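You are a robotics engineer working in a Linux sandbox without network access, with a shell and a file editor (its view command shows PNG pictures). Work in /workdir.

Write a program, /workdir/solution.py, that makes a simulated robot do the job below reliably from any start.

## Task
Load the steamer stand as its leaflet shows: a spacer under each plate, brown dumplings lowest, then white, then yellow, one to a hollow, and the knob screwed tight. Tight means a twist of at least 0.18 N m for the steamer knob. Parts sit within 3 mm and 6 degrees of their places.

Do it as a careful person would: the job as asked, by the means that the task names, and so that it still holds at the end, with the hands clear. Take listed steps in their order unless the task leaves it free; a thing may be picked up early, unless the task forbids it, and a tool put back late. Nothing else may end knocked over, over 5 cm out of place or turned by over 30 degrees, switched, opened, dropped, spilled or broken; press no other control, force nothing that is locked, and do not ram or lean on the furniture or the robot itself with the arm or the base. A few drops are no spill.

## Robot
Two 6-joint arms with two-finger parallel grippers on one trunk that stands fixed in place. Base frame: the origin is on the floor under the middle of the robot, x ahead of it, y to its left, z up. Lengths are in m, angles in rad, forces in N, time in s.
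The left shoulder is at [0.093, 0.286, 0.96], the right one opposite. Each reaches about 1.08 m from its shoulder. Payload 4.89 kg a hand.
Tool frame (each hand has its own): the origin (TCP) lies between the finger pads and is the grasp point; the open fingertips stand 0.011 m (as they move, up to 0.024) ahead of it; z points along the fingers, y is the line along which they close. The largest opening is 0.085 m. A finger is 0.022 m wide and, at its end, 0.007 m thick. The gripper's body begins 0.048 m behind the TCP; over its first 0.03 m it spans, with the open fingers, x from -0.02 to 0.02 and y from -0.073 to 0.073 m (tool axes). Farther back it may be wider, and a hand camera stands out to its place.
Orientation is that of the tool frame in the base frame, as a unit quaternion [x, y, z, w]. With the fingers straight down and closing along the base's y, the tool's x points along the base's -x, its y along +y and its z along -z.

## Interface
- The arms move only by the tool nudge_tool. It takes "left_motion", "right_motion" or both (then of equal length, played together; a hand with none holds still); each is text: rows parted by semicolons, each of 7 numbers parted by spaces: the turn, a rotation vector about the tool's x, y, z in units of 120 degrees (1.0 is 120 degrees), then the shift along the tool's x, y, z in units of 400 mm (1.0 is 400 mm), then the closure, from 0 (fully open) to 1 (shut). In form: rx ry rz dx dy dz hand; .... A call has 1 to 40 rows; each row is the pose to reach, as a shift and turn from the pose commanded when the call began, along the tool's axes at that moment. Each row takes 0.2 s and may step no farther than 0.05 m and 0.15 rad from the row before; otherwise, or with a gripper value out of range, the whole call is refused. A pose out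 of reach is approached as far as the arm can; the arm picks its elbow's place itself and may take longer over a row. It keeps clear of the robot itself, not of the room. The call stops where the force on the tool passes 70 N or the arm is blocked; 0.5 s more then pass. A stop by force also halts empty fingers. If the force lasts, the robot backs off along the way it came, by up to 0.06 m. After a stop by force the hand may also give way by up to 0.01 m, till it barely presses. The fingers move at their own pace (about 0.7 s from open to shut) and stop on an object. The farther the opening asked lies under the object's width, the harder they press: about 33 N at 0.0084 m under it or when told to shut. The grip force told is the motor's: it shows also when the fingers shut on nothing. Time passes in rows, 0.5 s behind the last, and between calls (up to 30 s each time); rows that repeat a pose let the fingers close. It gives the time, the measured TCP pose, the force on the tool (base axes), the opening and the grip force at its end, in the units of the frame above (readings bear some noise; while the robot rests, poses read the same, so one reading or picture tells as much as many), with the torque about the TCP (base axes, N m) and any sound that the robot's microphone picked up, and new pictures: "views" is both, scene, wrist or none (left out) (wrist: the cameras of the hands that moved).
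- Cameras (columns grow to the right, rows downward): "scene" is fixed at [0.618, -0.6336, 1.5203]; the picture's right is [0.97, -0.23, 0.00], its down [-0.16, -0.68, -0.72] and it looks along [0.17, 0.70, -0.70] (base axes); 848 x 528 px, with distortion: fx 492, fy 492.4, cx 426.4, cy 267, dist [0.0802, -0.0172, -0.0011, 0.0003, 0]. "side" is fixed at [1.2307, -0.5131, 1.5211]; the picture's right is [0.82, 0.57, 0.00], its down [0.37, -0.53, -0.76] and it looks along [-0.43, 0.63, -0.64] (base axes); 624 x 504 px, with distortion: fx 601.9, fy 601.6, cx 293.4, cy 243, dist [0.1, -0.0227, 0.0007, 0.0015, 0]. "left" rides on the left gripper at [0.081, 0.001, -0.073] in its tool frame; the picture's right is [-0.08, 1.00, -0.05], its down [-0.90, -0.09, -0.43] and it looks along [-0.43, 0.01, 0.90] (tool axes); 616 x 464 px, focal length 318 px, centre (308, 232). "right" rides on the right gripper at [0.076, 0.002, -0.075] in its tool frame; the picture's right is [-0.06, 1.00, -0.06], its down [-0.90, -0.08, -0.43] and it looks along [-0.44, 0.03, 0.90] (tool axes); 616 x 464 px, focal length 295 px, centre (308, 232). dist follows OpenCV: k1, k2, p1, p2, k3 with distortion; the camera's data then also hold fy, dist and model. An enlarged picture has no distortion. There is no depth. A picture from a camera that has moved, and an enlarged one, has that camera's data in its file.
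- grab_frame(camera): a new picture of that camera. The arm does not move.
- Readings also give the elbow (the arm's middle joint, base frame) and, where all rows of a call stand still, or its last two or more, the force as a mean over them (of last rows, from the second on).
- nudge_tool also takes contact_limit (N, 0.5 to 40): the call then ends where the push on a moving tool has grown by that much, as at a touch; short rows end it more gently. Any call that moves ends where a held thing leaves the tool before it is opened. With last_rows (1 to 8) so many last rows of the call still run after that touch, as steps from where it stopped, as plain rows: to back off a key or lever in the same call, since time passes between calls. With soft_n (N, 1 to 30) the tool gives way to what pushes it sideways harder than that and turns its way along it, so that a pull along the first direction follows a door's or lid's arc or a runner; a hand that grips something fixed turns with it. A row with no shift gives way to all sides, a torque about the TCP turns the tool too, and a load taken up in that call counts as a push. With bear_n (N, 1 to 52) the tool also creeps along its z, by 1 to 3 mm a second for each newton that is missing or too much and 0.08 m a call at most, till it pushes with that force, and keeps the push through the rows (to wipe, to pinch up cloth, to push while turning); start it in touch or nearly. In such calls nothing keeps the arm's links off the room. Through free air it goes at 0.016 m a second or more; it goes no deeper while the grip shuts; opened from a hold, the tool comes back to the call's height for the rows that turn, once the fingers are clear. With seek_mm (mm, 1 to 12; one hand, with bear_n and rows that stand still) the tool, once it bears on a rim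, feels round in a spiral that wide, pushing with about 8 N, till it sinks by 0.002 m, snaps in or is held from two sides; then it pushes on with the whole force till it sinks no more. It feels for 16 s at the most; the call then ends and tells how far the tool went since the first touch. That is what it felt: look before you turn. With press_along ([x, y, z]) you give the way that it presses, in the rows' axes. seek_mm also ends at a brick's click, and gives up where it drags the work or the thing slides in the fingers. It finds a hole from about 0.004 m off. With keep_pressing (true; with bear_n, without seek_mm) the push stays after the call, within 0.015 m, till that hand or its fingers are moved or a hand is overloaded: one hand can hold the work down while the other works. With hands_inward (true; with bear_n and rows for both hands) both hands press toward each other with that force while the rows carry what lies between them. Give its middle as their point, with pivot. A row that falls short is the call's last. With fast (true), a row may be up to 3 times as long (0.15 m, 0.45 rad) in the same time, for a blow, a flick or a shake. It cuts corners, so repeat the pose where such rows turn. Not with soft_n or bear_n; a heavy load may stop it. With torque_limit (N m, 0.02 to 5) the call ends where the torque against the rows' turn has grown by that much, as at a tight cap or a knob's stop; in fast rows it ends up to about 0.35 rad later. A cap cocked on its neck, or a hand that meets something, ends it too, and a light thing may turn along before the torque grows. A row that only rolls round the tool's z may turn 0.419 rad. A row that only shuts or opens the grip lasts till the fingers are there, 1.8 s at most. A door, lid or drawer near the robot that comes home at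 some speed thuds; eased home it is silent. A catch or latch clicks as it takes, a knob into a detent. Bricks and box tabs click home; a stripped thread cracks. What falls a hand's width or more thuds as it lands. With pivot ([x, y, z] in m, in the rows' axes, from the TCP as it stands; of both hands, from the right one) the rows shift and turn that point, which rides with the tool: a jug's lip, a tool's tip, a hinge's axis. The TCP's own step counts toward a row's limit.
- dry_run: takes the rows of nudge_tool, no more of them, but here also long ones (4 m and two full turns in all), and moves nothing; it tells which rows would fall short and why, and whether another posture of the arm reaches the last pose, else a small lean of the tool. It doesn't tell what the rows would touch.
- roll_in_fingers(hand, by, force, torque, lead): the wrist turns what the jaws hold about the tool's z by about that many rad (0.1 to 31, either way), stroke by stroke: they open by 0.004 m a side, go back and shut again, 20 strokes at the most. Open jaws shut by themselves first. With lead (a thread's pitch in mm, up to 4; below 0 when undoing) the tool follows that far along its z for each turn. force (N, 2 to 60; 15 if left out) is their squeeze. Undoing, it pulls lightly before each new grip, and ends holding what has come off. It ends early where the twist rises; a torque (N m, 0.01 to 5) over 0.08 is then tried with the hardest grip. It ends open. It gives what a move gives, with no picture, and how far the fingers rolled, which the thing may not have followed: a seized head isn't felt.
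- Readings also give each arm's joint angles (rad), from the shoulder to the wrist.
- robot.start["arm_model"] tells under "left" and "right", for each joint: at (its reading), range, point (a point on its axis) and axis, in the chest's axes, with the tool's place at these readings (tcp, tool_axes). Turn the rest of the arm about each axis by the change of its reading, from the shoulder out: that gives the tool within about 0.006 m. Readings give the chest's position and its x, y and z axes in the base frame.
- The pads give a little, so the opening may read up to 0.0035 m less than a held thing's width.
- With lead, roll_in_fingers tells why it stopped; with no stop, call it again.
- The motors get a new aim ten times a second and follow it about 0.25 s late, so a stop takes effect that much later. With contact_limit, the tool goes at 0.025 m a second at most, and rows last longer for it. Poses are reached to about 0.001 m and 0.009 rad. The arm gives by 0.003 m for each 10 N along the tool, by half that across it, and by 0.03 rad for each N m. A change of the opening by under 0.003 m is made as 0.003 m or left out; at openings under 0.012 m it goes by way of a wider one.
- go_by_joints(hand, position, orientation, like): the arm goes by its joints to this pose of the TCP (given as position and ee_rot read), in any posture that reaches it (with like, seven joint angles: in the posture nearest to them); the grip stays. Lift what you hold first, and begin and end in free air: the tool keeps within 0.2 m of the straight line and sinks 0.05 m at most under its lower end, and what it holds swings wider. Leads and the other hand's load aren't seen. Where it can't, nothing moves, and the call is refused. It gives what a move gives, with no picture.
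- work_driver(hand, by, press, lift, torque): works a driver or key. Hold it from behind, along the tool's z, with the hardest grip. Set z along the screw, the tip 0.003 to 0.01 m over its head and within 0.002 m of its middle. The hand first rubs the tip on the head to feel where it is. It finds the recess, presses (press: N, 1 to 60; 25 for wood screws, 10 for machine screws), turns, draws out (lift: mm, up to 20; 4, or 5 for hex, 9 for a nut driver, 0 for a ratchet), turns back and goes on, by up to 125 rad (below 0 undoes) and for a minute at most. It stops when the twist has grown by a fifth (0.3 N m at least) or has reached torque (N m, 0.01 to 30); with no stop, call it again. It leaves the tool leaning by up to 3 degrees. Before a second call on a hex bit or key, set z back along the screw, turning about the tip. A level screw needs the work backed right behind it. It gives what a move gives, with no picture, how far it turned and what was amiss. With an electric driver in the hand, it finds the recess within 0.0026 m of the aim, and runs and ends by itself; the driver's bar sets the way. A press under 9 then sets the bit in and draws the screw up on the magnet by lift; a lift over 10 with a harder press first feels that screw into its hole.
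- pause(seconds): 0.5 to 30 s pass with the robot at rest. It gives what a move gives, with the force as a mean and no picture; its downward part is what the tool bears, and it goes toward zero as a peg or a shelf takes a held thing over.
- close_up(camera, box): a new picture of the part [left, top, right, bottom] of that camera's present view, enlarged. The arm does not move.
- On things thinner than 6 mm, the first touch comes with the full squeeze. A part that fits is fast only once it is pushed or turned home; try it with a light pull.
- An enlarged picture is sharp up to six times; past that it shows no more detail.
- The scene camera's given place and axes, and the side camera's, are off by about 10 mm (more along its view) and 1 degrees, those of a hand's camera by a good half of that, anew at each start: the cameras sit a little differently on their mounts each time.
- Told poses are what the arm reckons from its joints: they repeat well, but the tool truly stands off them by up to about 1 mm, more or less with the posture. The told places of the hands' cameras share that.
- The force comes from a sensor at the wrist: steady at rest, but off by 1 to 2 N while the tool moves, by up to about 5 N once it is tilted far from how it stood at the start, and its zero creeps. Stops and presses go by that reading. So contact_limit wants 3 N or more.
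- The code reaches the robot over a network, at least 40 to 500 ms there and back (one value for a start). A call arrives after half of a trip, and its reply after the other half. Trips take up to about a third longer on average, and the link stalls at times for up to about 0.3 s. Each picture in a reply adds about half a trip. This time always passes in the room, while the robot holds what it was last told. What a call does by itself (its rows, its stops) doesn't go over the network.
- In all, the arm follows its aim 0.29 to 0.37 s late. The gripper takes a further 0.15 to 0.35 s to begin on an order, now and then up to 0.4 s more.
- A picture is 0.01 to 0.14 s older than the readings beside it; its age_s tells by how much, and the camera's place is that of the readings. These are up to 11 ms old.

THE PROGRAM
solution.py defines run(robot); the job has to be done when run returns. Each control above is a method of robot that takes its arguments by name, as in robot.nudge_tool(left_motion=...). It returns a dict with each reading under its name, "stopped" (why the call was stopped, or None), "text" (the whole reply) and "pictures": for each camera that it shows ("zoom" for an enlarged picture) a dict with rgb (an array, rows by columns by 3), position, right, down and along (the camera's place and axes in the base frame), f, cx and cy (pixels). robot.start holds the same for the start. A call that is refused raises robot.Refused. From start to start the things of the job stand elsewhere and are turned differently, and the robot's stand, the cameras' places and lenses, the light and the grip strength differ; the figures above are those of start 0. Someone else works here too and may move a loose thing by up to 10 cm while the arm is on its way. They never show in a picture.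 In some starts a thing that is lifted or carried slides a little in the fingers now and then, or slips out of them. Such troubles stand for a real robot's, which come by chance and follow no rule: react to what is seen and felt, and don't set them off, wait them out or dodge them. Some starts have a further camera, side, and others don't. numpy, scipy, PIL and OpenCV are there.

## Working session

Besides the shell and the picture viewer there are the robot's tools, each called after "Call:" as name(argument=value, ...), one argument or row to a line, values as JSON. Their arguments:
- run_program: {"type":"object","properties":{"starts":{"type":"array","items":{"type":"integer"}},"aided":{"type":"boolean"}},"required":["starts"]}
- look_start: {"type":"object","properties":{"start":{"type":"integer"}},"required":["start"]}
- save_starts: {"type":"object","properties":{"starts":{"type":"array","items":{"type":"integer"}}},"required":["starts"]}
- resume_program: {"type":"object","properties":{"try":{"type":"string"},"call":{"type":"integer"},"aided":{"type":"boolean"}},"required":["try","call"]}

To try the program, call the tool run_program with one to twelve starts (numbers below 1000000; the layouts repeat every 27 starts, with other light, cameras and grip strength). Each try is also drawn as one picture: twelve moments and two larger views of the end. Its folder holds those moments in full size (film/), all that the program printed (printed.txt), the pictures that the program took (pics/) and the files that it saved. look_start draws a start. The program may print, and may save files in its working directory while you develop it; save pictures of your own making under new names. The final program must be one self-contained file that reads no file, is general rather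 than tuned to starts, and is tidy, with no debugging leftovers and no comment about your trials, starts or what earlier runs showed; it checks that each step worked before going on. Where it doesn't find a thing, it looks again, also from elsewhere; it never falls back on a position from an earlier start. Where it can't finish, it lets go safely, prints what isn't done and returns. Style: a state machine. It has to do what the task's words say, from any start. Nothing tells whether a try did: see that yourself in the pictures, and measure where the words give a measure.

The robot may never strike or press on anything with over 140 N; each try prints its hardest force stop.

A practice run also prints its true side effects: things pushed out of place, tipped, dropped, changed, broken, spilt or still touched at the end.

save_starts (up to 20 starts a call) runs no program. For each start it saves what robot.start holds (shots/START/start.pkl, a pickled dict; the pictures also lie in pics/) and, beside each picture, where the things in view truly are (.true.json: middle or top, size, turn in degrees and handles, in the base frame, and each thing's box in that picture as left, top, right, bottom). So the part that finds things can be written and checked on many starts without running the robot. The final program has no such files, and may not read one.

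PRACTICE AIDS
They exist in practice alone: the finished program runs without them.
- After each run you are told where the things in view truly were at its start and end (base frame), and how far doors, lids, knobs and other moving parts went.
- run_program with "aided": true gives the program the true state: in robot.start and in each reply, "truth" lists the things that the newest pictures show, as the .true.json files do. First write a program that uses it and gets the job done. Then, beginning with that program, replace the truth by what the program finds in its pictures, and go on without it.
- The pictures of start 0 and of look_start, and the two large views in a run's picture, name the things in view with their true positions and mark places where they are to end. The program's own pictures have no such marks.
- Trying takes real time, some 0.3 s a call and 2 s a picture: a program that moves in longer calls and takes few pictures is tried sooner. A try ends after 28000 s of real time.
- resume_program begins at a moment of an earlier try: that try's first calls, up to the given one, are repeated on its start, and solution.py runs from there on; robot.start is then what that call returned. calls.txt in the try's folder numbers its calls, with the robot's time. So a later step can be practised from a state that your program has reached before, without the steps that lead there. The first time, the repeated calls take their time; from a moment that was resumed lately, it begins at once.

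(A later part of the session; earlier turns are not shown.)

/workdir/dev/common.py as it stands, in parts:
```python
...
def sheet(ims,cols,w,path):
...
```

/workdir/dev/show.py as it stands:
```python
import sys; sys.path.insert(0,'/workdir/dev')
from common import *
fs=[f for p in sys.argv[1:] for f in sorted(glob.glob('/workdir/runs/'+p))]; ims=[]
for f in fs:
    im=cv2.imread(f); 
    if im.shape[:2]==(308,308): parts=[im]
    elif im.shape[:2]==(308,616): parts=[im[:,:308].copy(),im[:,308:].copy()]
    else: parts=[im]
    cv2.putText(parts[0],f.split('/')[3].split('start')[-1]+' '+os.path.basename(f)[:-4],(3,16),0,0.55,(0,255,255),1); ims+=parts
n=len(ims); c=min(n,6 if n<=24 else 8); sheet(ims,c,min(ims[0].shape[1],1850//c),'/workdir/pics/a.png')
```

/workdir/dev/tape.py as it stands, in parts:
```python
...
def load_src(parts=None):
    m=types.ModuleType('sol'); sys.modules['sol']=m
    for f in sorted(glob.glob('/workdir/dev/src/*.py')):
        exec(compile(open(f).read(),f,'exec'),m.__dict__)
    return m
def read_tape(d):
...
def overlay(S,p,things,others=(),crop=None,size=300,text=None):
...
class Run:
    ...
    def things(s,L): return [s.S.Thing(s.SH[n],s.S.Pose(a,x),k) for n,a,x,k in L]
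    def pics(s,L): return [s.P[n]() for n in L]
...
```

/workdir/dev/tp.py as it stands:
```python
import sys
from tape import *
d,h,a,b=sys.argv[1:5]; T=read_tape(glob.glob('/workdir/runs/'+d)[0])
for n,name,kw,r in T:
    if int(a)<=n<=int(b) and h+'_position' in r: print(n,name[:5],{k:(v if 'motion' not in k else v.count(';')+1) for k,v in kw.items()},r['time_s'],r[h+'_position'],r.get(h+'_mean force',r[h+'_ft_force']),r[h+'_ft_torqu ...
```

Call:
run_program(
  starts=[1,2],
  aided=true,
)

```text
start 1: the program ran to its end; ended at 1025 s after 609 calls; force stops 0; side effects: none; picture: runs/022_start1/film.png
truly, at the start (base frame, m): steamer stand middle [0.964, 0.037, 0.844], turned -7.0 degrees; spacer tube middle [0.595, -0.229, 0.755], turned 95.0 degrees; steamer plate middle [0.743, 0.146, 0.758], turned -50.0 degrees; jaggery dumpling middle [0.742, -0.163, 0.758], turned -100.0 degrees; jaggery dumpling middle [0.855, -0.25, 0.758], turned 99.0 degrees; jaggery dumpling middle [0.739, -0.288, 0.758], turned 77.0 degrees; jaggery dumpling middle [0.716, -0.349, 0.758], turned -77.0 degrees; spacer tube middle [0.618, -0.061, 0.755], turned 126.0 degrees; steamer plate middle [0.759, 0.33, 0.758], turned -50.0 degrees; rice dumpling middle [0.811, -0.186, 0.763], turned -98.0 degrees; rice dumpling middle [0.862, -0.197, 0.763], turned -76.0 degrees; rice dumpling middle [0.842, -0.309, 0.763], turned 158.0 degrees; rice dumpling middle [0.785, -0.38, 0.763], turned -127.0 degrees; spacer tube middle [0.704, -0.027, 0.755], turned -171.0 degrees; steamer plate middle [1.015, 0.297, 0.758], turned 61.0 degrees; saffron dumpling middle [0.8, -0.254, 0.765], turned -109.0 degrees
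truly, at the end (base frame, m): steamer stand middle [0.882, -0.514, 0.844], turned -35.0 degrees; spacer tube middle [0.882, -0.514, 0.768], turned 64.0 degrees; steamer plate middle [0.882, -0.514, 0.797], turned -78.0 degrees; jaggery dumpling middle [0.928, -0.505, 0.796], turned -149.0 degrees; jaggery dumpling middle [0.873, -0.469, 0.796], turned 35.0 degrees; jaggery dumpling middle [0.837, -0.524, 0.796], turned 87.0 degrees; jaggery dumpling middle [0.891, -0.56, 0.796], turned -126.0 degrees; spacer tube middle [0.882, -0.514, 0.826], turned 98.0 degrees; steamer plate middle [0.882, -0.514, 0.855], turned -79.0 degrees; rice dumpling middle [0.893, -0.559, 0.859], turned 169.0 degrees; rice dumpling middle [0.838, -0.523, 0.859], turned -124.0 degrees; rice dumpling middle [0.929, -0.504, 0.859], turned 139.0 degrees; rice dumpling middle [0.874, -0.468, 0.859], turned -160.0 degrees; spacer tube middle [0.882, -0.514, 0.884], turned 146.0 degrees; steamer plate middle [0.882, -0.514, 0.913], turned 12.0 degrees; saffron dumpling middle [0.875, -0.457, 0.917], turned 173.0 degrees
carry: the yellow dumpling is not in the fingers
grasp: the hand met something on its way to the yellow dumpling
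grasp: the hand met something on its way to the yellow dumpling
grasp: the hand met something on its way to the yellow dumpling
grasp: the hand met something on its way to the yellow dumpling
left to load: 3

start 2: the program ran to its end; ended at 590 s after 367 calls; force stops 0; side effects: none; picture: runs/022_start2/film.png
truly, at the start (base frame, m): steamer stand middle [0.848, 0.023, 0.828], turned 90.0 degrees; spacer tube middle [0.913, -0.114, 0.745], turned -155.0 degrees; steamer plate middle [0.681, 0.131, 0.748], turned 175.0 degrees; jaggery dumpling middle [0.765, -0.184, 0.748], turned 115.0 degrees; jaggery dumpling middle [0.879, -0.186, 0.748], turned -33.0 degrees; jaggery dumpling middle [0.751, -0.378, 0.748], turned 113.0 degrees; jaggery dumpling middle [0.823, -0.213, 0.748], turned 80.0 degrees; spacer tube middle [0.66, -0.388, 0.745], turned -146.0 degrees; steamer plate middle [0.719, 0.38, 0.748], turned -69.0 degrees; rice dumpling middle [0.763, -0.325, 0.753], turned 14.0 degrees; rice dumpling middle [0.821, -0.264, 0.753], turned 158.0 degrees; rice dumpling middle [0.828, -0.311, 0.753], turned -8.0 degrees; rice dumpling middle [0.817, -0.386, 0.753], turned -128.0 degrees; spacer tube middle [0.958, -0.304, 0.745], turned 123.0 degrees; steamer plate middle [0.879, 0.269, 0.748], turned -51.0 degrees; saffron dumpling middle [0.778, -0.243, 0.755], turned 175.0 degrees
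truly, at the end (base frame, m): steamer stand middle [0.801, -0.029, 0.828], turned 89.0 degrees; spacer tube middle [0.802, -0.028, 0.811], turned 178.0 degrees; steamer plate middle [0.802, -0.028, 0.838], turned 166.0 degrees; jaggery dumpling middle [0.759, -0.018, 0.783], turned 131.0 degrees; jaggery dumpling middle [0.843, -0.039, 0.783], turned 41.0 degrees; jaggery dumpling middle [0.812, 0.013, 0.783], turned 23.0 degrees; jaggery dumpling middle [0.791, -0.071, 0.783], turned 66.0 degrees; spacer tube middle [0.802, -0.028, 0.757], turned -116.0 degrees; steamer plate middle [0.802, -0.029, 0.784], turned -104.0 degrees; rice dumpling middle [0.763, -0.325, 0.753], turned 14.0 degrees; rice dumpling middle [0.821, -0.264, 0.753], turned 158.0 degrees; rice dumpling middle [0.828, -0.311, 0.753], turned -8.0 degrees; rice dumpling middle [0.817, -0.386, 0.753], turned -128.0 degrees; spacer tube middle [0.958, -0.304, 0.745], turned 123.0 degrees; steamer plate middle [0.879, 0.269, 0.748], turned -51.0 degrees; saffron dumpling middle [0.778, -0.243, 0.755], turned 175.0 degrees
approach: the stand is not where it was
inspect: the plate is not seen in its place
survey: the stand is not seen
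survey: the stand is not seen
survey: the stand is not seen
left to load: 12
```

```bash
cd /workdir/runs; grep -m1 -B14 -A6 '!!' 022_start1/log.txt | cut -c1-150; grep -B6 'met something' 022_start1/log.txt | head -7 | cut -c1-150; echo; grep -B22 -A8 'not seen in its place' 022_start2/log.txt | cut -c1-190
```

```text
  fit205 yellow q=0.34 at [ 0.8912 -0.5598  0.9193] moved [-0.4 -0.   0. ] tilt 0.0 
PLAN  #408 t=687.2
   right yellow dumpling [ 0.8   -0.254  0.766] att [-0. -0.  0.] load cpu 1.2
APPROACH  #408 t=687.2
  fit206 yellow q=0.69 at [ 0.8004 -0.254   0.7661] moved [-0.  -0.1  0. ] tilt 0.0 truth: d=[ 0.4 -0.   1.1] tilt=0
GRASP  #411 t=693.9
  fit207 yellow q=0.75 at [ 0.8004 -0.2542  0.7661] moved [ 0.  -0.1  0. ] tilt 0.0 truth: d=[ 0.4 -0.2  1.1] tilt=0
  fit208 yellow q=0.71 at [ 0.8008 -0.2545  0.7907] moved [ 0.2 -0.8 -0.4] tilt 0.1 truth: d=[ 0.8 -0.5  0.7] tilt=0
  fit209 yellow q=0.74 at [ 0.8005 -0.254   0.7908] moved [-0.1 -0.3 -0.2] tilt 2.7 truth: d=[ 0.5 -0.   0.8] tilt=0
   gap 36.1 squeeze 0.4 force [-0.4, -0.3, -0.8] att [0.  0.  0.1]
CARRY  #418 t=702.5
   #419 nudge_tool t=706.7: stopped in row 15 (right hand): the held thing left the tool
  fit210 yellow q=0.25 at [ 0.8913 -0.5591  0.9839] moved [ 0.   0.5 -0.2] tilt 0.2 
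  fit211 yellow q=0.27 at [ 0.8885 -0.5578  0.9772] moved [-2.8  1.8 -6.9] tilt 8.1 
  !! Setback('the yellow dumpling is not in the fingers')
RECOVER  #425 t=710.7
SURVEY  #427 t=716.9
  fit212 stand+15 q=0.46 at [ 0.8825 -0.5072  0.8447] moved [-0.2 -0.   0. ] tilt 0.0 truth: d=[0.5 6.8 0.7] tilt=0
  fit213 stand+15 q=0.17 at [ 1.0814 -0.177   0.8447] moved [198.6 330.1   0. ] tilt 0.0 
  fit214 stand+15 q=0.18 at [ 1.1136 -0.1656  0.8447] moved [230.8 341.5   0. ] tilt 0.0 
  fit215 yellow q=0.31 at [ 0.9298 -0.51    0.9193] moved [ 2.5 -5.6  0. ] tilt 0.0 
PLAN  #483 t=802.8
   right yellow dumpling [ 0.835 -0.388  0.766] att [-60.  -0.   0.] load cpu 0.5
APPROACH  #483 t=802.8
  fit246 yellow q=0.70 at [ 0.8349 -0.3882  0.7661] moved [-0.1  0.2  0. ] tilt 0.0 
GRASP  #486 t=808.5
   #487 nudge_tool t=810.5: stopped in row 6 (right hand): the force on the tool changed by as much as was asked
  !! Setback('the hand met something on its way to the yellow dumpling')

  fit127 spacer q=0.73 at [ 0.8014 -0.0284  0.8111] moved [ 0.3 -0.4 -0. ] tilt 0.0 truth: d=[ 0.4 -0.4  0.1] tilt=0
  fit128 plate q=0.23 at [ 0.7959 -0.0342  0.838 ] moved [-5.2 -6.1 -0. ] tilt 0.0 
PLAN  #249 t=412.3
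   left plate [0.681 0.13  0.748] att [-15.  38.   0.] load cpu 0.1
APPROACH  #249 t=412.3
  fit129 plate q=0.72 at [0.6815 0.1304 0.7481] moved [0.7 0.  0. ] tilt 0.0 truth: d=[ 0.5 -0.6  0.1] tilt=0
GRASP  #253 t=424.1
  fit130 plate q=0.66 at [0.6815 0.1304 0.7481] moved [-0.  0.  0.] tilt 0.0 truth: d=[ 0.5 -0.6  0.1] tilt=0
  fit131 plate q=0.57 at [0.6809 0.1314 0.7731] moved [-1.6  0.8  1. ] tilt 0.2 truth: d=[-0.1  0.4  1.1] tilt=0
  fit132 plate q=0.57 at [0.6808 0.1316 0.7732] moved [-1.7  1.   1. ] tilt 0.1 truth: d=[-0.2  0.6  1.2] tilt=0
   gap 21.6 squeeze 42.9 force [-0.8, 0.5, -2.6] att [-14.4  37.9   0.1]
CARRY  #260 t=432.2
  fit133 plate q=0.56 at [ 0.8018 -0.0276  0.9463] moved [ 0.  -0.1 -0.1] tilt 0.6 truth: d=[-0.2  0.4  0.3] tilt=1
  fit134 plate q=0.56 at [ 0.8019 -0.0277  0.9463] moved [ 0.  -0.1 -0.1] tilt 0.6 truth: d=[-0.1  0.3  0.3] tilt=1
  fit135 stand+7 q=0.55 at [ 0.8012 -0.0277  0.828 ] moved [ 0.2  0.4 -0. ] tilt 0.0 truth: d=[ 0.2  1.3 -0. ] tilt=0
   gap 21.6 squeeze 42.7 force [-0.8, 0.3, -1.9] att [-23.7  38.1   0. ]
THREAD  #266 t=438.9
LOWER  #268 t=453.1
   gap 21.6 squeeze 42.6 force [-0.6, 1.1, -1.0] att [-23.8  38.2   0.1]
RELEASE  #269 t=454.8
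INSPECT  #271 t=457.7
  fit136 plate q=0.47 at [ 0.8019 -0.0289  0.838 ] moved [ 0.7 -1.2 -0. ] tilt 0.0 truth: d=[-0.1 -0.9 -0. ] tilt=0
  !! Setback('the plate is not seen in its place')
RECOVER  #273 t=457.7
SURVEY  #275 t=464.6
  fit137 stand+7 q=0.28 at [ 0.8014 -0.0281  0.828 ] moved [ 0.2 -0.5 -0. ] tilt 0.0 truth: d=[ 0.4  0.9 -0. ] tilt=0
  fit138 stand+7 q=0.15 at [0.8732 0.2754 0.828 ] moved [ 72.  303.1  -0. ] tilt 0.0 
  fit139 stand+7 q=0.20 at [ 1.0427 -0.8605  0.828 ] moved [ 241.5 -832.9   -0. ] tilt 0.0 
  !! Setback('the stand is not seen')
RECOVER  #305 t=499.6
SURVEY  #305 t=499.6
```

```bash
cd /workdir/dev; python tp.py 022_start1 right 411 424 | cut -c1-170; python tp.py 022_start1 right 484 488 | cut -c1-170; grep -h -A0 'gap [23][0-9].* squeeze [0-9]\.' ../runs/022_start[12]/log.txt | awk '{printf "%s/%s ",$2,$4}'; python show.py '022_start1/f208*' '022_start1/f210*' '022_start1/f212*' '022_start1/f246*' '022_start1/f21[5-8]*' '022_start2/f136*' '022_start2/f137*'; sed -n '/fit215/,/^PLAN/p' ../runs/022_start1/log.txt | cut -c1-60 | head -20
```

```text
412 nudge {'contact_limit': 4, 'right_motion': 13} 697.5 [0.8008, -0.254, 0.777] [-0.1, 0.1, 0.0] [0.0, 0.0, 0.02] 0.0475 0.1
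414 nudge {'right_motion': 1} 699.0 [0.8008, -0.254, 0.7769] [-0.2, -0.1, 0.09] [0.0, -0.01, 0.03] 0.0388 0.1
415 nudge {'right_motion': 1} 700.6 [0.8008, -0.254, 0.7769] [-0.18, -0.07, 0.12] [0.04, -0.01, 0.02] 0.0361 1.3
416 nudge {'right_motion': 5} 702.5 [0.801, -0.2541, 0.802] [-0.4, -0.3, -0.8] [0.07, -0.05, -0.01] 0.0361 0.4
419 nudge {'right_motion': 17} 706.7 [0.8915, -0.5603, 0.995] [-0.3, -0.1, 0.1] [0.03, -0.04, 0.0] 0.0357 0.0
420 nudge {'right_motion': 1} 707.7 [0.8916, -0.5602, 0.995] [-0.42, -0.01, 0.03] [0.04, -0.03, -0.01] 0.0357 0.0
421 nudge {'right_motion': 1} 708.7 [0.8916, -0.5602, 0.995] [-0.41, 0.01, 0.04] [0.03, -0.05, -0.01] 0.0357 0.1
422 nudge {'right_motion': 1} 709.7 [0.8916, -0.5602, 0.9949] [-0.45, -0.02, 0.05] [0.04, -0.05, -0.01] 0.0357 0.1
423 nudge {'right_motion': 1} 710.7 [0.8916, -0.5602, 0.995] [-0.46, -0.01, 0.03] [0.03, -0.05, -0.01] 0.0357 0.0
484 nudge {'right_motion': 14} 807.5 [0.8345, -0.3893, 0.8413] [-0.4, 0.0, -0.3] [0.02, -0.05, -0.01] 0.0475 0.1
485 nudge {'right_motion': 1} 808.5 [0.8345, -0.3893, 0.8413] [-0.45, 0.08, -0.17] [0.05, -0.07, 0.0] 0.0475 0.0
487 nudge {'contact_limit': 4, 'right_motion': 13} 810.5 [0.8352, -0.3894, 0.8259] [-0.6, 0.0, 1.0] [-0.04, -0.09, 0.01] 0.0475 0.1
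488 nudge {'right_motion': 1} 811.5 [0.8347, -0.3885, 0.826] [-0.42, -0.15, 0.37] [0.01, -0.02, 0.01] 0.0475 0.2
36.5/1.0 / 36.5/0.8 / 36.5/0.3 / 36.9/0.7 / 36.9/0.3 / 36.9/0.9 / 36.9/1.4 / 36.9/1.0 / 37.2/1.1 / 36.1/1.0 / 36.1/0.8 / 36.1/0.9 / 33.8/1.4 / 33.8/1.3 / 33.8/1.0 / 33.8/1.1 / 33.8/1.1 / 33.8/1.1 / 33.4/1.3 / 33.4/1.2 / 33.4/1.1 / 33.8/1.4 / 33.8/0.9 / 33.8/1.1 / 35.7/1.5 / 35.7/1.1 / 35.7/1.0 / 36.1/0.4 / 35.7/1.3 / 35.7/0.9 / 35.7/0.7 / 33.9/0.5 / 33.9/1.1 / 33.9/1.0 / 33.9/1.3 / 33.9/0.7 / 33.9/0.9 / 34.4/1.0 / 34.4/1.0 / 34.4/1.5 / 33.6/1.5 / 33.6/1.6 / 33.6/1.4   fit215 yellow q=0.31 at [ 0.9298 -0.51    0.9193] moved [ 
  fit216 yellow q=0.30 at [ 0.8725 -0.4642  0.9193] moved [0
  fit217 yellow q=0.75 at [ 0.8359 -0.5229  0.9193] moved [-
  fit218 yellow q=0.19 at [ 0.8891 -0.5593  0.9193] moved [-
  fit219 yellow q=0.31 at [ 0.9298 -0.51    0.9193] moved [ 
  fit220 yellow q=0.30 at [ 0.8725 -0.4642  0.9193] moved [0
  fit221 yellow q=0.19 at [ 0.8891 -0.5593  0.9193] moved [-
  fit222 yellow q=0.60 at [ 0.7319 -0.2376  0.7661] moved [-
  fit223 yellow q=0.60 at [ 0.8351 -0.3884  0.7661] moved [ 
  fit224 yellow q=0.29 at [ 1.0581 -0.166   0.7618] moved [-
  fit225 yellow q=0.00 at [ 0.861  -0.5255  0.7618] moved [0
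  fit226 yellow q=0.38 at [1.083  0.1283 0.7618] moved [ 3. 
  fit227 yellow q=0.28 at [ 1.1904 -0.2431  0.7618] moved [0
  fit228 yellow q=0.34 at [1.0818 0.0975 0.7618] moved [6.3 
  fit229 yellow q=0.31 at [1.0738 0.0029 0.7618] moved [-1.7
  fit230 yellow q=0.31 at [ 1.2733 -0.1669  0.7618] moved [4
  fit231 yellow q=0.34 at [ 0.8624 -0.192   0.7661] moved [-
  fit232 yellow q=0.35 at [ 1.0358 -0.2997  0.7618] moved [ 
  fit233 knob q=0.60 at [ 1.0292 -0.3004  0.7626] moved [-4.
PLAN  #461 t=767.5
```

View /workdir/pics/a.png

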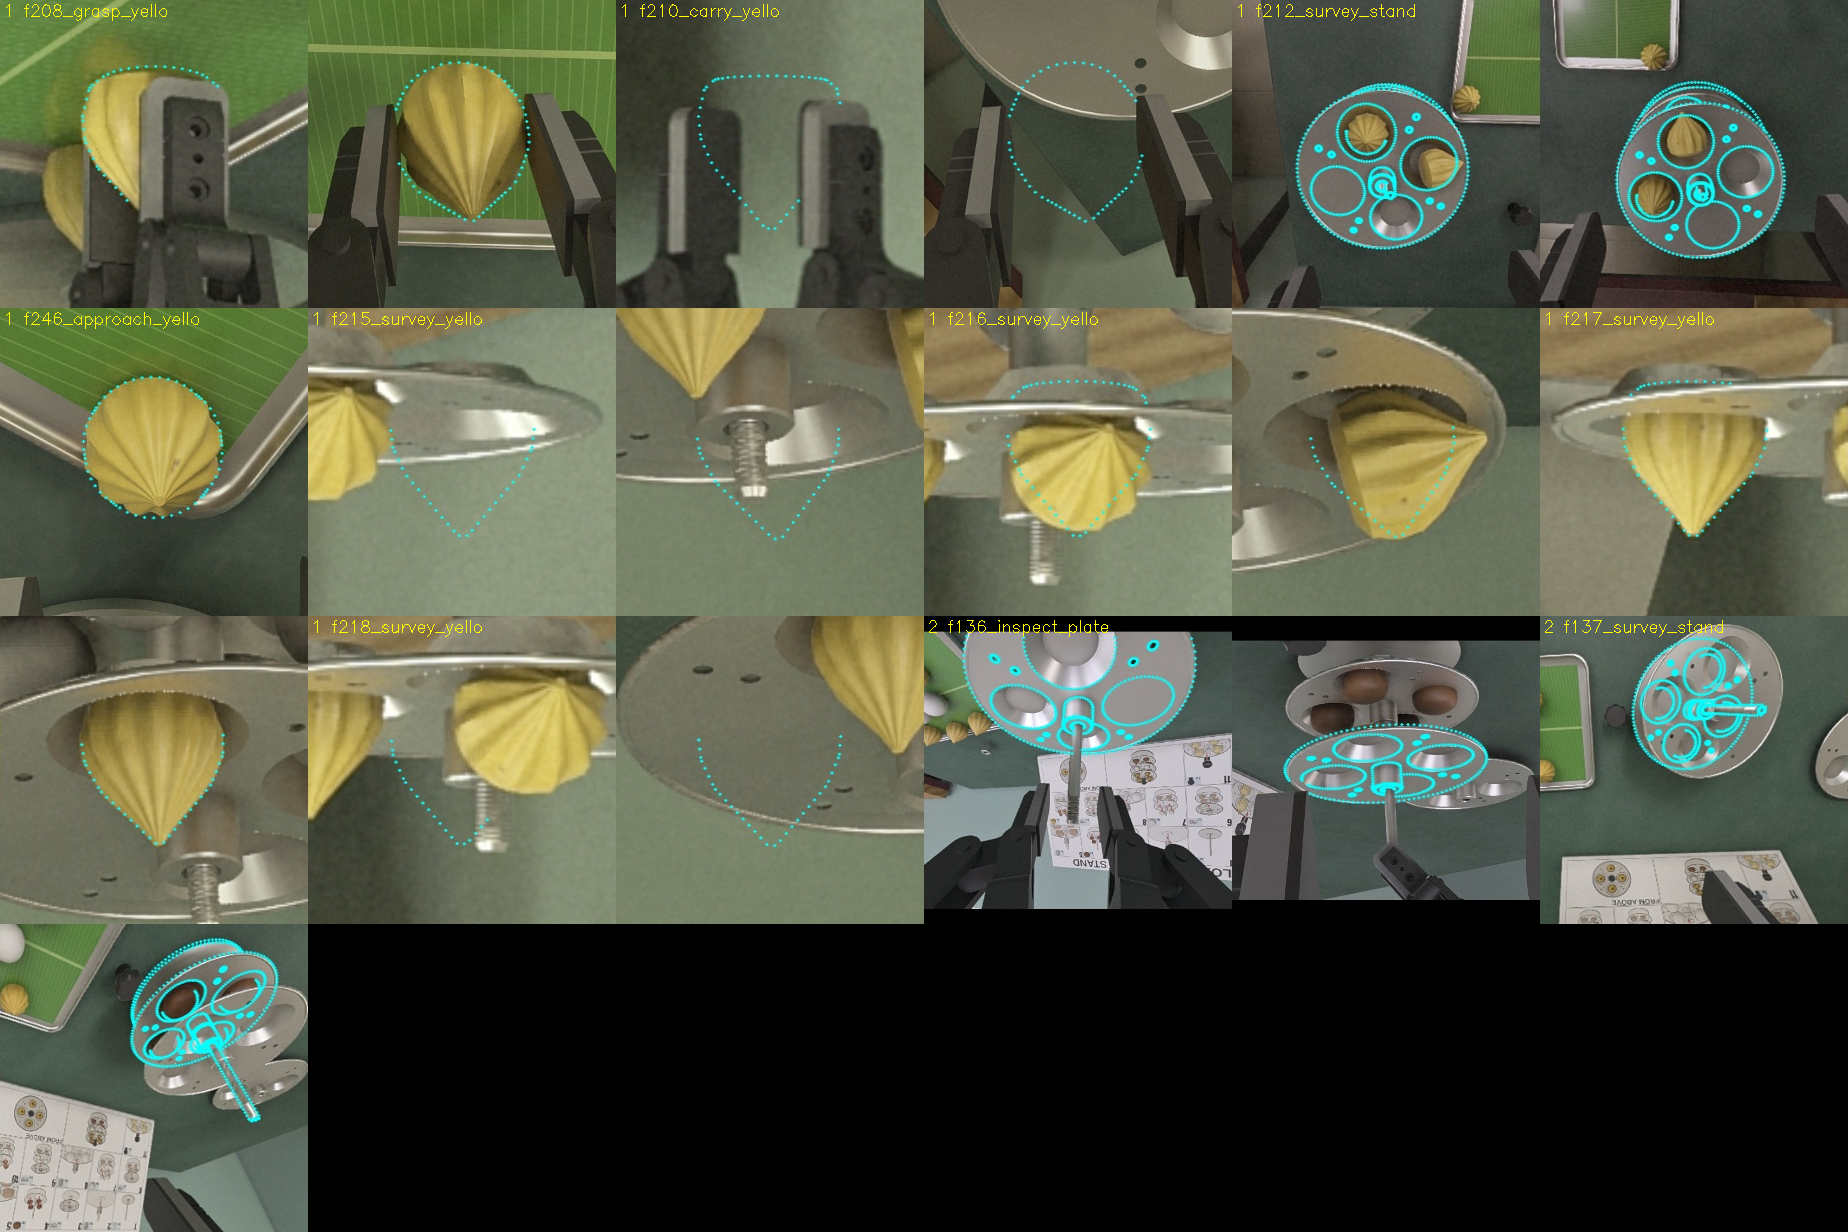

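```bash
cd /workdir/dev; cat > tr.py <<'E'
import sys
from tape import *
T=read_tape(glob.glob('/workdir/runs/'+sys.argv[1])[0]); a,b=int(sys.argv[3]),int(sys.argv[4]); seen=set()
for n,name,kw,r in T:
    for t in r.get('truth') or []:
        k=(tuple(t['centre']),t.get('tilt'))
        if sys.argv[2] in t['name'] and k not in seen:
            seen.add(k)
            if a<=n<=b: print(n,*k,t['yaw'],end=' | ')
print()
E
python tr.py 022_start1 stand 50 700; python tr.py 022_start1 saffron 400 700;  python tp.py 022_start1 right 425 460 | cut -c1-130; grep 'stand+1[0-9]' ../runs/022_start1/log.txt | sed -n 4,8p | cut -c1-140; grep -h 'plate q' ../runs/0[12]2*/log.txt | grep -v 'at \[ *[-0-9.]* *[-0-9.]* *0.7[3-6]' | grep truth | awk '{printf "%s ",$3}'
```

```text
51 (0.89, -0.511, 0.889) 1 -35.0 | 52 (0.89, -0.511, 0.845) 1 -35.0 | 53 (0.89, -0.511, 0.844) 0 -35.0 | 228 (0.889, -0.51, 0.844) 0 -35.0 | 337 (0.883, -0.508, 0.844) 0 -35.0 | 380 (0.882, -0.514, 0.844) 0 -35.0 | 
416 (0.8, -0.254, 0.79) 0 -109.0 | 419 (0.873, -0.457, 0.917) 98 173.0 | 480 (0.874, -0.457, 0.917) 97 173.0 | 487 (0.874, -0.457, 0.916) 99 170.0 | 489 (0.875, -0.457, 0.917) 97 173.0 | 527 (0.875, -0.456, 0.915) 99 169.0 | 528 (0.875, -0.456, 0.916) 99 170.0 | 567 (0.874, -0.456, 0.916) 99 170.0 | 607 (0.874, -0.456, 0.915) 99 170.0 | 
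426 nudge {'right_motion': 1} 712.6 [0.8915, -0.5602, 0.995] [-0.43, 0.0, 0.03] [0.01, -0.08, -0.01] 0.0475 0.1
427 nudge {'right_motion': 17} 716.9 [0.5203, -0.4994, 1.0826] [-0.79, -0.26, -0.38] [0.08, 0.0, 0.02] 0.0475 0.2
428 nudge {'left_motion': 15, 'right_motion': 15} 720.7 [0.7002, -0.5003, 1.0724] [-0.34, 0.01, -0.08] [0.05, -0.03, 0.0] 0.0851 0
431 nudge {'left_motion': 7, 'right_motion': 7} 723.3 [0.8697, -0.4998, 1.0626] [0.05, -0.13, 0.19] [0.05, 0.0, -0.02] 0.0851 0.1
434 nudge {'left_motion': 11, 'right_motion': 11} 726.7 [0.8661, -0.1613, 1.0634] [-0.39, 0.02, -0.12] [0.05, 0.01, -0.01] 0.0851 
437 nudge {'left_motion': 7, 'right_motion': 7} 729.3 [0.6996, -0.1699, 1.0732] [-0.51, -0.07, -0.49] [0.03, 0.05, -0.01] 0.0851 0
440 nudge {'left_motion': 17, 'right_motion': 17} 733.9 [0.8801, -0.2498, 1.0829] [-0.2, 0.01, 0.27] [0.01, -0.03, 0.01] 0.0851 0.
443 nudge {'left_motion': 9, 'right_motion': 9} 736.9 [0.6997, -0.2003, 1.0427] [-0.35, -0.33, -0.45] [0.09, -0.01, -0.02] 0.0851 
446 nudge {'left_motion': 9, 'right_motion': 9} 739.9 [0.7997, -0.2501, 1.0235] [-0.63, -0.79, -0.3] [0.08, -0.17, -0.03] 0.0851 0
449 nudge {'left_motion': 25, 'right_motion': 25} 746.1 [0.7502, -0.3307, 1.0433] [-0.16, 0.07, -0.34] [-0.01, 0.0, -0.01] 0.0851 
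452 nudge {'left_motion': 9, 'right_motion': 9} 749.2 [0.8804, -0.4507, 1.0823] [-0.6, -0.11, 0.11] [0.01, -0.03, -0.02] 0.0851 0.
455 nudge {'left_motion': 12, 'right_motion': 12} 752.8 [0.6199, -0.4504, 1.0223] [-0.3, 0.0, -0.07] [0.07, 0.02, 0.01] 0.0851 0.1
458 nudge {'left_motion': 20} 764.7 [0.62, -0.4503, 1.0222] [0.12, -0.06, -0.04] [0.06, 0.03, -0.01] 0.0851 0.2
459 nudge {'right_motion': 10} 767.5 [0.5197, -0.4994, 1.0829] [-0.8, -0.2, -0.7] [0.05, -0.07, -0.01] 0.0851 0.1
  fit183 stand+13 q=0.61 at [ 0.883  -0.5073  0.8447] moved [-5.5  2.5  0. ] tilt 0.0 truth: d=[-0.   0.7  0.7] tilt=0
  fit186 stand+13 q=0.61 at [ 0.8829 -0.5073  0.8447] moved [-0.1  0.   0. ] tilt 0.0 truth: d=[-0.1  0.7  0.7] tilt=0
  fit198 stand+14 q=0.52 at [ 0.8828 -0.5071  0.8447] moved [-0.1  0.2  0. ] tilt 0.0 truth: d=[0.8 6.9 0.7] tilt=0
  fit212 stand+15 q=0.46 at [ 0.8825 -0.5072  0.8447] moved [-0.2 -0.   0. ] tilt 0.0 truth: d=[0.5 6.8 0.7] tilt=0
  fit213 stand+15 q=0.17 at [ 1.0814 -0.177   0.8447] moved [198.6 330.1   0. ] tilt 0.0 
q=0.61 q=0.61 q=0.67 q=0.65 q=0.65 q=0.60 q=0.60 q=0.62 q=0.58 q=0.58 q=0.60 q=0.59 q=0.59 q=0.63 q=0.63 q=0.35 q=0.33 q=0.47 q=0.47 q=0.54 q=0.54 q=0.50 q=0.56 q=0.56 q=0.59 q=0.59 q=0.47 q=0.56 q=0.57 q=0.60 q=0.60 q=0.65 q=0.45 q=0.45 q=0.62 q=0.54 q=0.56 q=0.62 q=0.65 q=0.66 q=0.66 q=0.66 q=0.67 q=0.67 q=0.59 q=0.48 q=0.43 q=0.51 q=0.49 q=0.50 q=0.57 q=0.57 q=0.56 q=0.47 
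```

```bash
cd /workdir/dev; sed -n '/fit178/,/fit202/p' ../runs/022_start1/log.txt | cut -c1-140 | grep -v 'fit.*q=0.[0-3]'; python tp.py 022_start1 right 374 382 | cut -c1-170;  python show.py '022_start1/f198*' '022_start1/f212*' '022_start2/f136*'; python - <<'E'
from tape import *
S=load_src(); R=Run(S,'022_start1'); ims=[]
for k in (198,212):
    f=R.fits[k]; ims+=[overlay(S,p,R.things(f['out']),[]) for p in R.pics(f['pics'][:2])]
R=Run(S,'022_start2'); f=R.fits[136]; ims+=[overlay(S,p,R.things(f['out']),[]) for p in R.pics(f['pics'][:2])]
sheet(ims,3,616,'/workdir/pics/a.png')
E
```

```text
  fit178 plate q=0.62 at [0.7408 0.1045 0.7589] moved [0.1 0.1 0. ] tilt 0.0 truth: d=[0.8 0.5 0.9] tilt=0
  fit179 plate q=0.67 at [0.7409 0.1048 0.7849] moved [ 0.1 -0.3  0.5] tilt 0.2 truth: d=[-0.1 -0.2  0.9] tilt=0
  fit180 plate q=0.66 at [0.7409 0.1048 0.7849] moved [ 0.1 -0.3  0.5] tilt 0.2 truth: d=[-0.1 -0.2  0.9] tilt=0
   gap 22.0 squeeze 39.2 force [-0.4, -0.8, -2.4] att [22.1 37.7 -0. ]
CARRY  #367 t=616.9
  fit181 plate q=0.66 at [ 0.889  -0.51    0.9697] moved [0.4 0.4 0.1] tilt 0.2 truth: d=[-0.   0.   0.7] tilt=0
  fit182 plate q=0.66 at [ 0.8889 -0.5099  0.9697] moved [0.3 0.4 0.1] tilt 0.2 truth: d=[-0.1  0.1  0.7] tilt=0
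  fit183 stand+13 q=0.61 at [ 0.883  -0.5073  0.8447] moved [-5.5  2.5  0. ] tilt 0.0 truth: d=[-0.   0.7  0.7] tilt=0
  fit184 plate q=0.67 at [ 0.8833 -0.5072  0.9694] moved [-0.4 -0.   0.2] tilt 0.3 truth: d=[ 0.3 -0.2  0.4] tilt=0
  fit185 plate q=0.67 at [ 0.8833 -0.5072  0.9694] moved [-0.4 -0.   0.2] tilt 0.3 truth: d=[ 0.3 -0.2  0.4] tilt=0
  fit186 stand+13 q=0.61 at [ 0.8829 -0.5073  0.8447] moved [-0.1  0.   0. ] tilt 0.0 truth: d=[-0.1  0.7  0.7] tilt=0
   gap 22.0 squeeze 39.4 force [-0.3, -0.4, -1.4] att [-10.   37.7   0.4]
THREAD  #378 t=629.5
   #380 nudge_tool t=651.5: the right tool went since the first touch: [-0.0019, -0.0059, -0.0002]
LOWER  #380 t=651.5
   gap 22.0 squeeze 38.4 force [7.1, -2.9, 6.1] att [-9.8 38.3 -0. ]
RELEASE  #381 t=652.5
INSPECT  #383 t=656.4
  fit187 plate q=0.59 at [ 0.8819 -0.5143  0.9131] moved [-0.9 -7.   0. ] tilt 0.0 truth: d=[ 0.9 -0.3  0.1] tilt=0
PLAN  #385 t=656.4
   right yellow dumpling [ 0.783 -0.315  0.766] att [-15.  -0.   0.] load cpu 1.5
APPROACH  #385 t=656.4
  fit192 yellow q=0.72 at [ 0.7832 -0.3147  0.7661] moved [ 0.3 -0.2  0. ] tilt 0.0 
GRASP  #388 t=663.7
  fit193 yellow q=0.76 at [ 0.783  -0.3148  0.7661] moved [-0.2 -0.   0. ] tilt 0.0 
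  fit194 yellow q=0.70 at [ 0.7834 -0.3146  0.7904] moved [-0.1 -0.  -0.1] tilt 0.6 
  fit195 yellow q=0.74 at [ 0.7832 -0.3143  0.7904] moved [-0.2  0.3 -0.1] tilt 2.0 
   gap 35.7 squeeze 1.5 force [0.0, -0.1, -1.0] att [-15.1   0.3  -0.1]
CARRY  #398 t=675.7
  fit196 yellow q=0.79 at [ 0.8362 -0.5239  0.9679] moved [-0.2 -0.  -0.6] tilt 0.4 
  fit197 yellow q=0.80 at [ 0.8361 -0.5239  0.9679] moved [-0.3  0.  -0.6] tilt 2.9 
  fit198 stand+14 q=0.52 at [ 0.8828 -0.5071  0.8447] moved [-0.1  0.2  0. ] tilt 0.0 truth: d=[0.8 6.9 0.7] tilt=0
   gap 35.7 squeeze 1.1 force [0.1, 0.2, -0.5] att [-18.    0.1   0.1]
LOWER  #403 t=680.0
   gap 35.7 squeeze 1.0 force [-0.1, -0.3, -0.5] att [-18.    0.1   0.1]
RELEASE  #404 t=684.2
INSPECT  #406 t=687.2
  fit200 yellow q=0.41 at [ 0.8708 -0.4691  0.9193] moved [-1.3 -0.7  0. ] tilt 0.0 
  fit201 yellow q=0.68 at [ 0.8359 -0.5236  0.9193] moved [-0.2  0.3  0. ] tilt 0.0 
378 nudge {'right_motion': 2} 629.5 [0.8739, -0.5062, 0.9928] [-0.3, -0.4, -1.4] [0.06, -0.01, 0.02] 0.022 39.4
379 nudge {'contact_limit': 6, 'right_motion': 4} 631.1 [0.874, -0.5063, 0.9885] [-0.2, -0.4, -1.3] [0.07, 0.02, 0.03] 0.022 38.4
380 nudge {'bear_n': 8, 'seek_mm': 5, 'press_along': [np.float64(0.6125821431793009), np.float64(-0.0014822224144681645), np.float64(0.7904055420317903)], 'right_motion':
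381 nudge {'contact_limit': 12, 'right_motion': 1} 652.5 [0.8714, -0.5127, 0.9368] [7.1, -2.9, 6.1] [0.05, -0.08, -0.01] 0.022 38.4
382 nudge {'right_motion': 1} 654.7 [0.8714, -0.5127, 0.9368] [-0.16, -0.33, 0.15] [0.03, 0.0, -0.02] 0.0331 0.0
```

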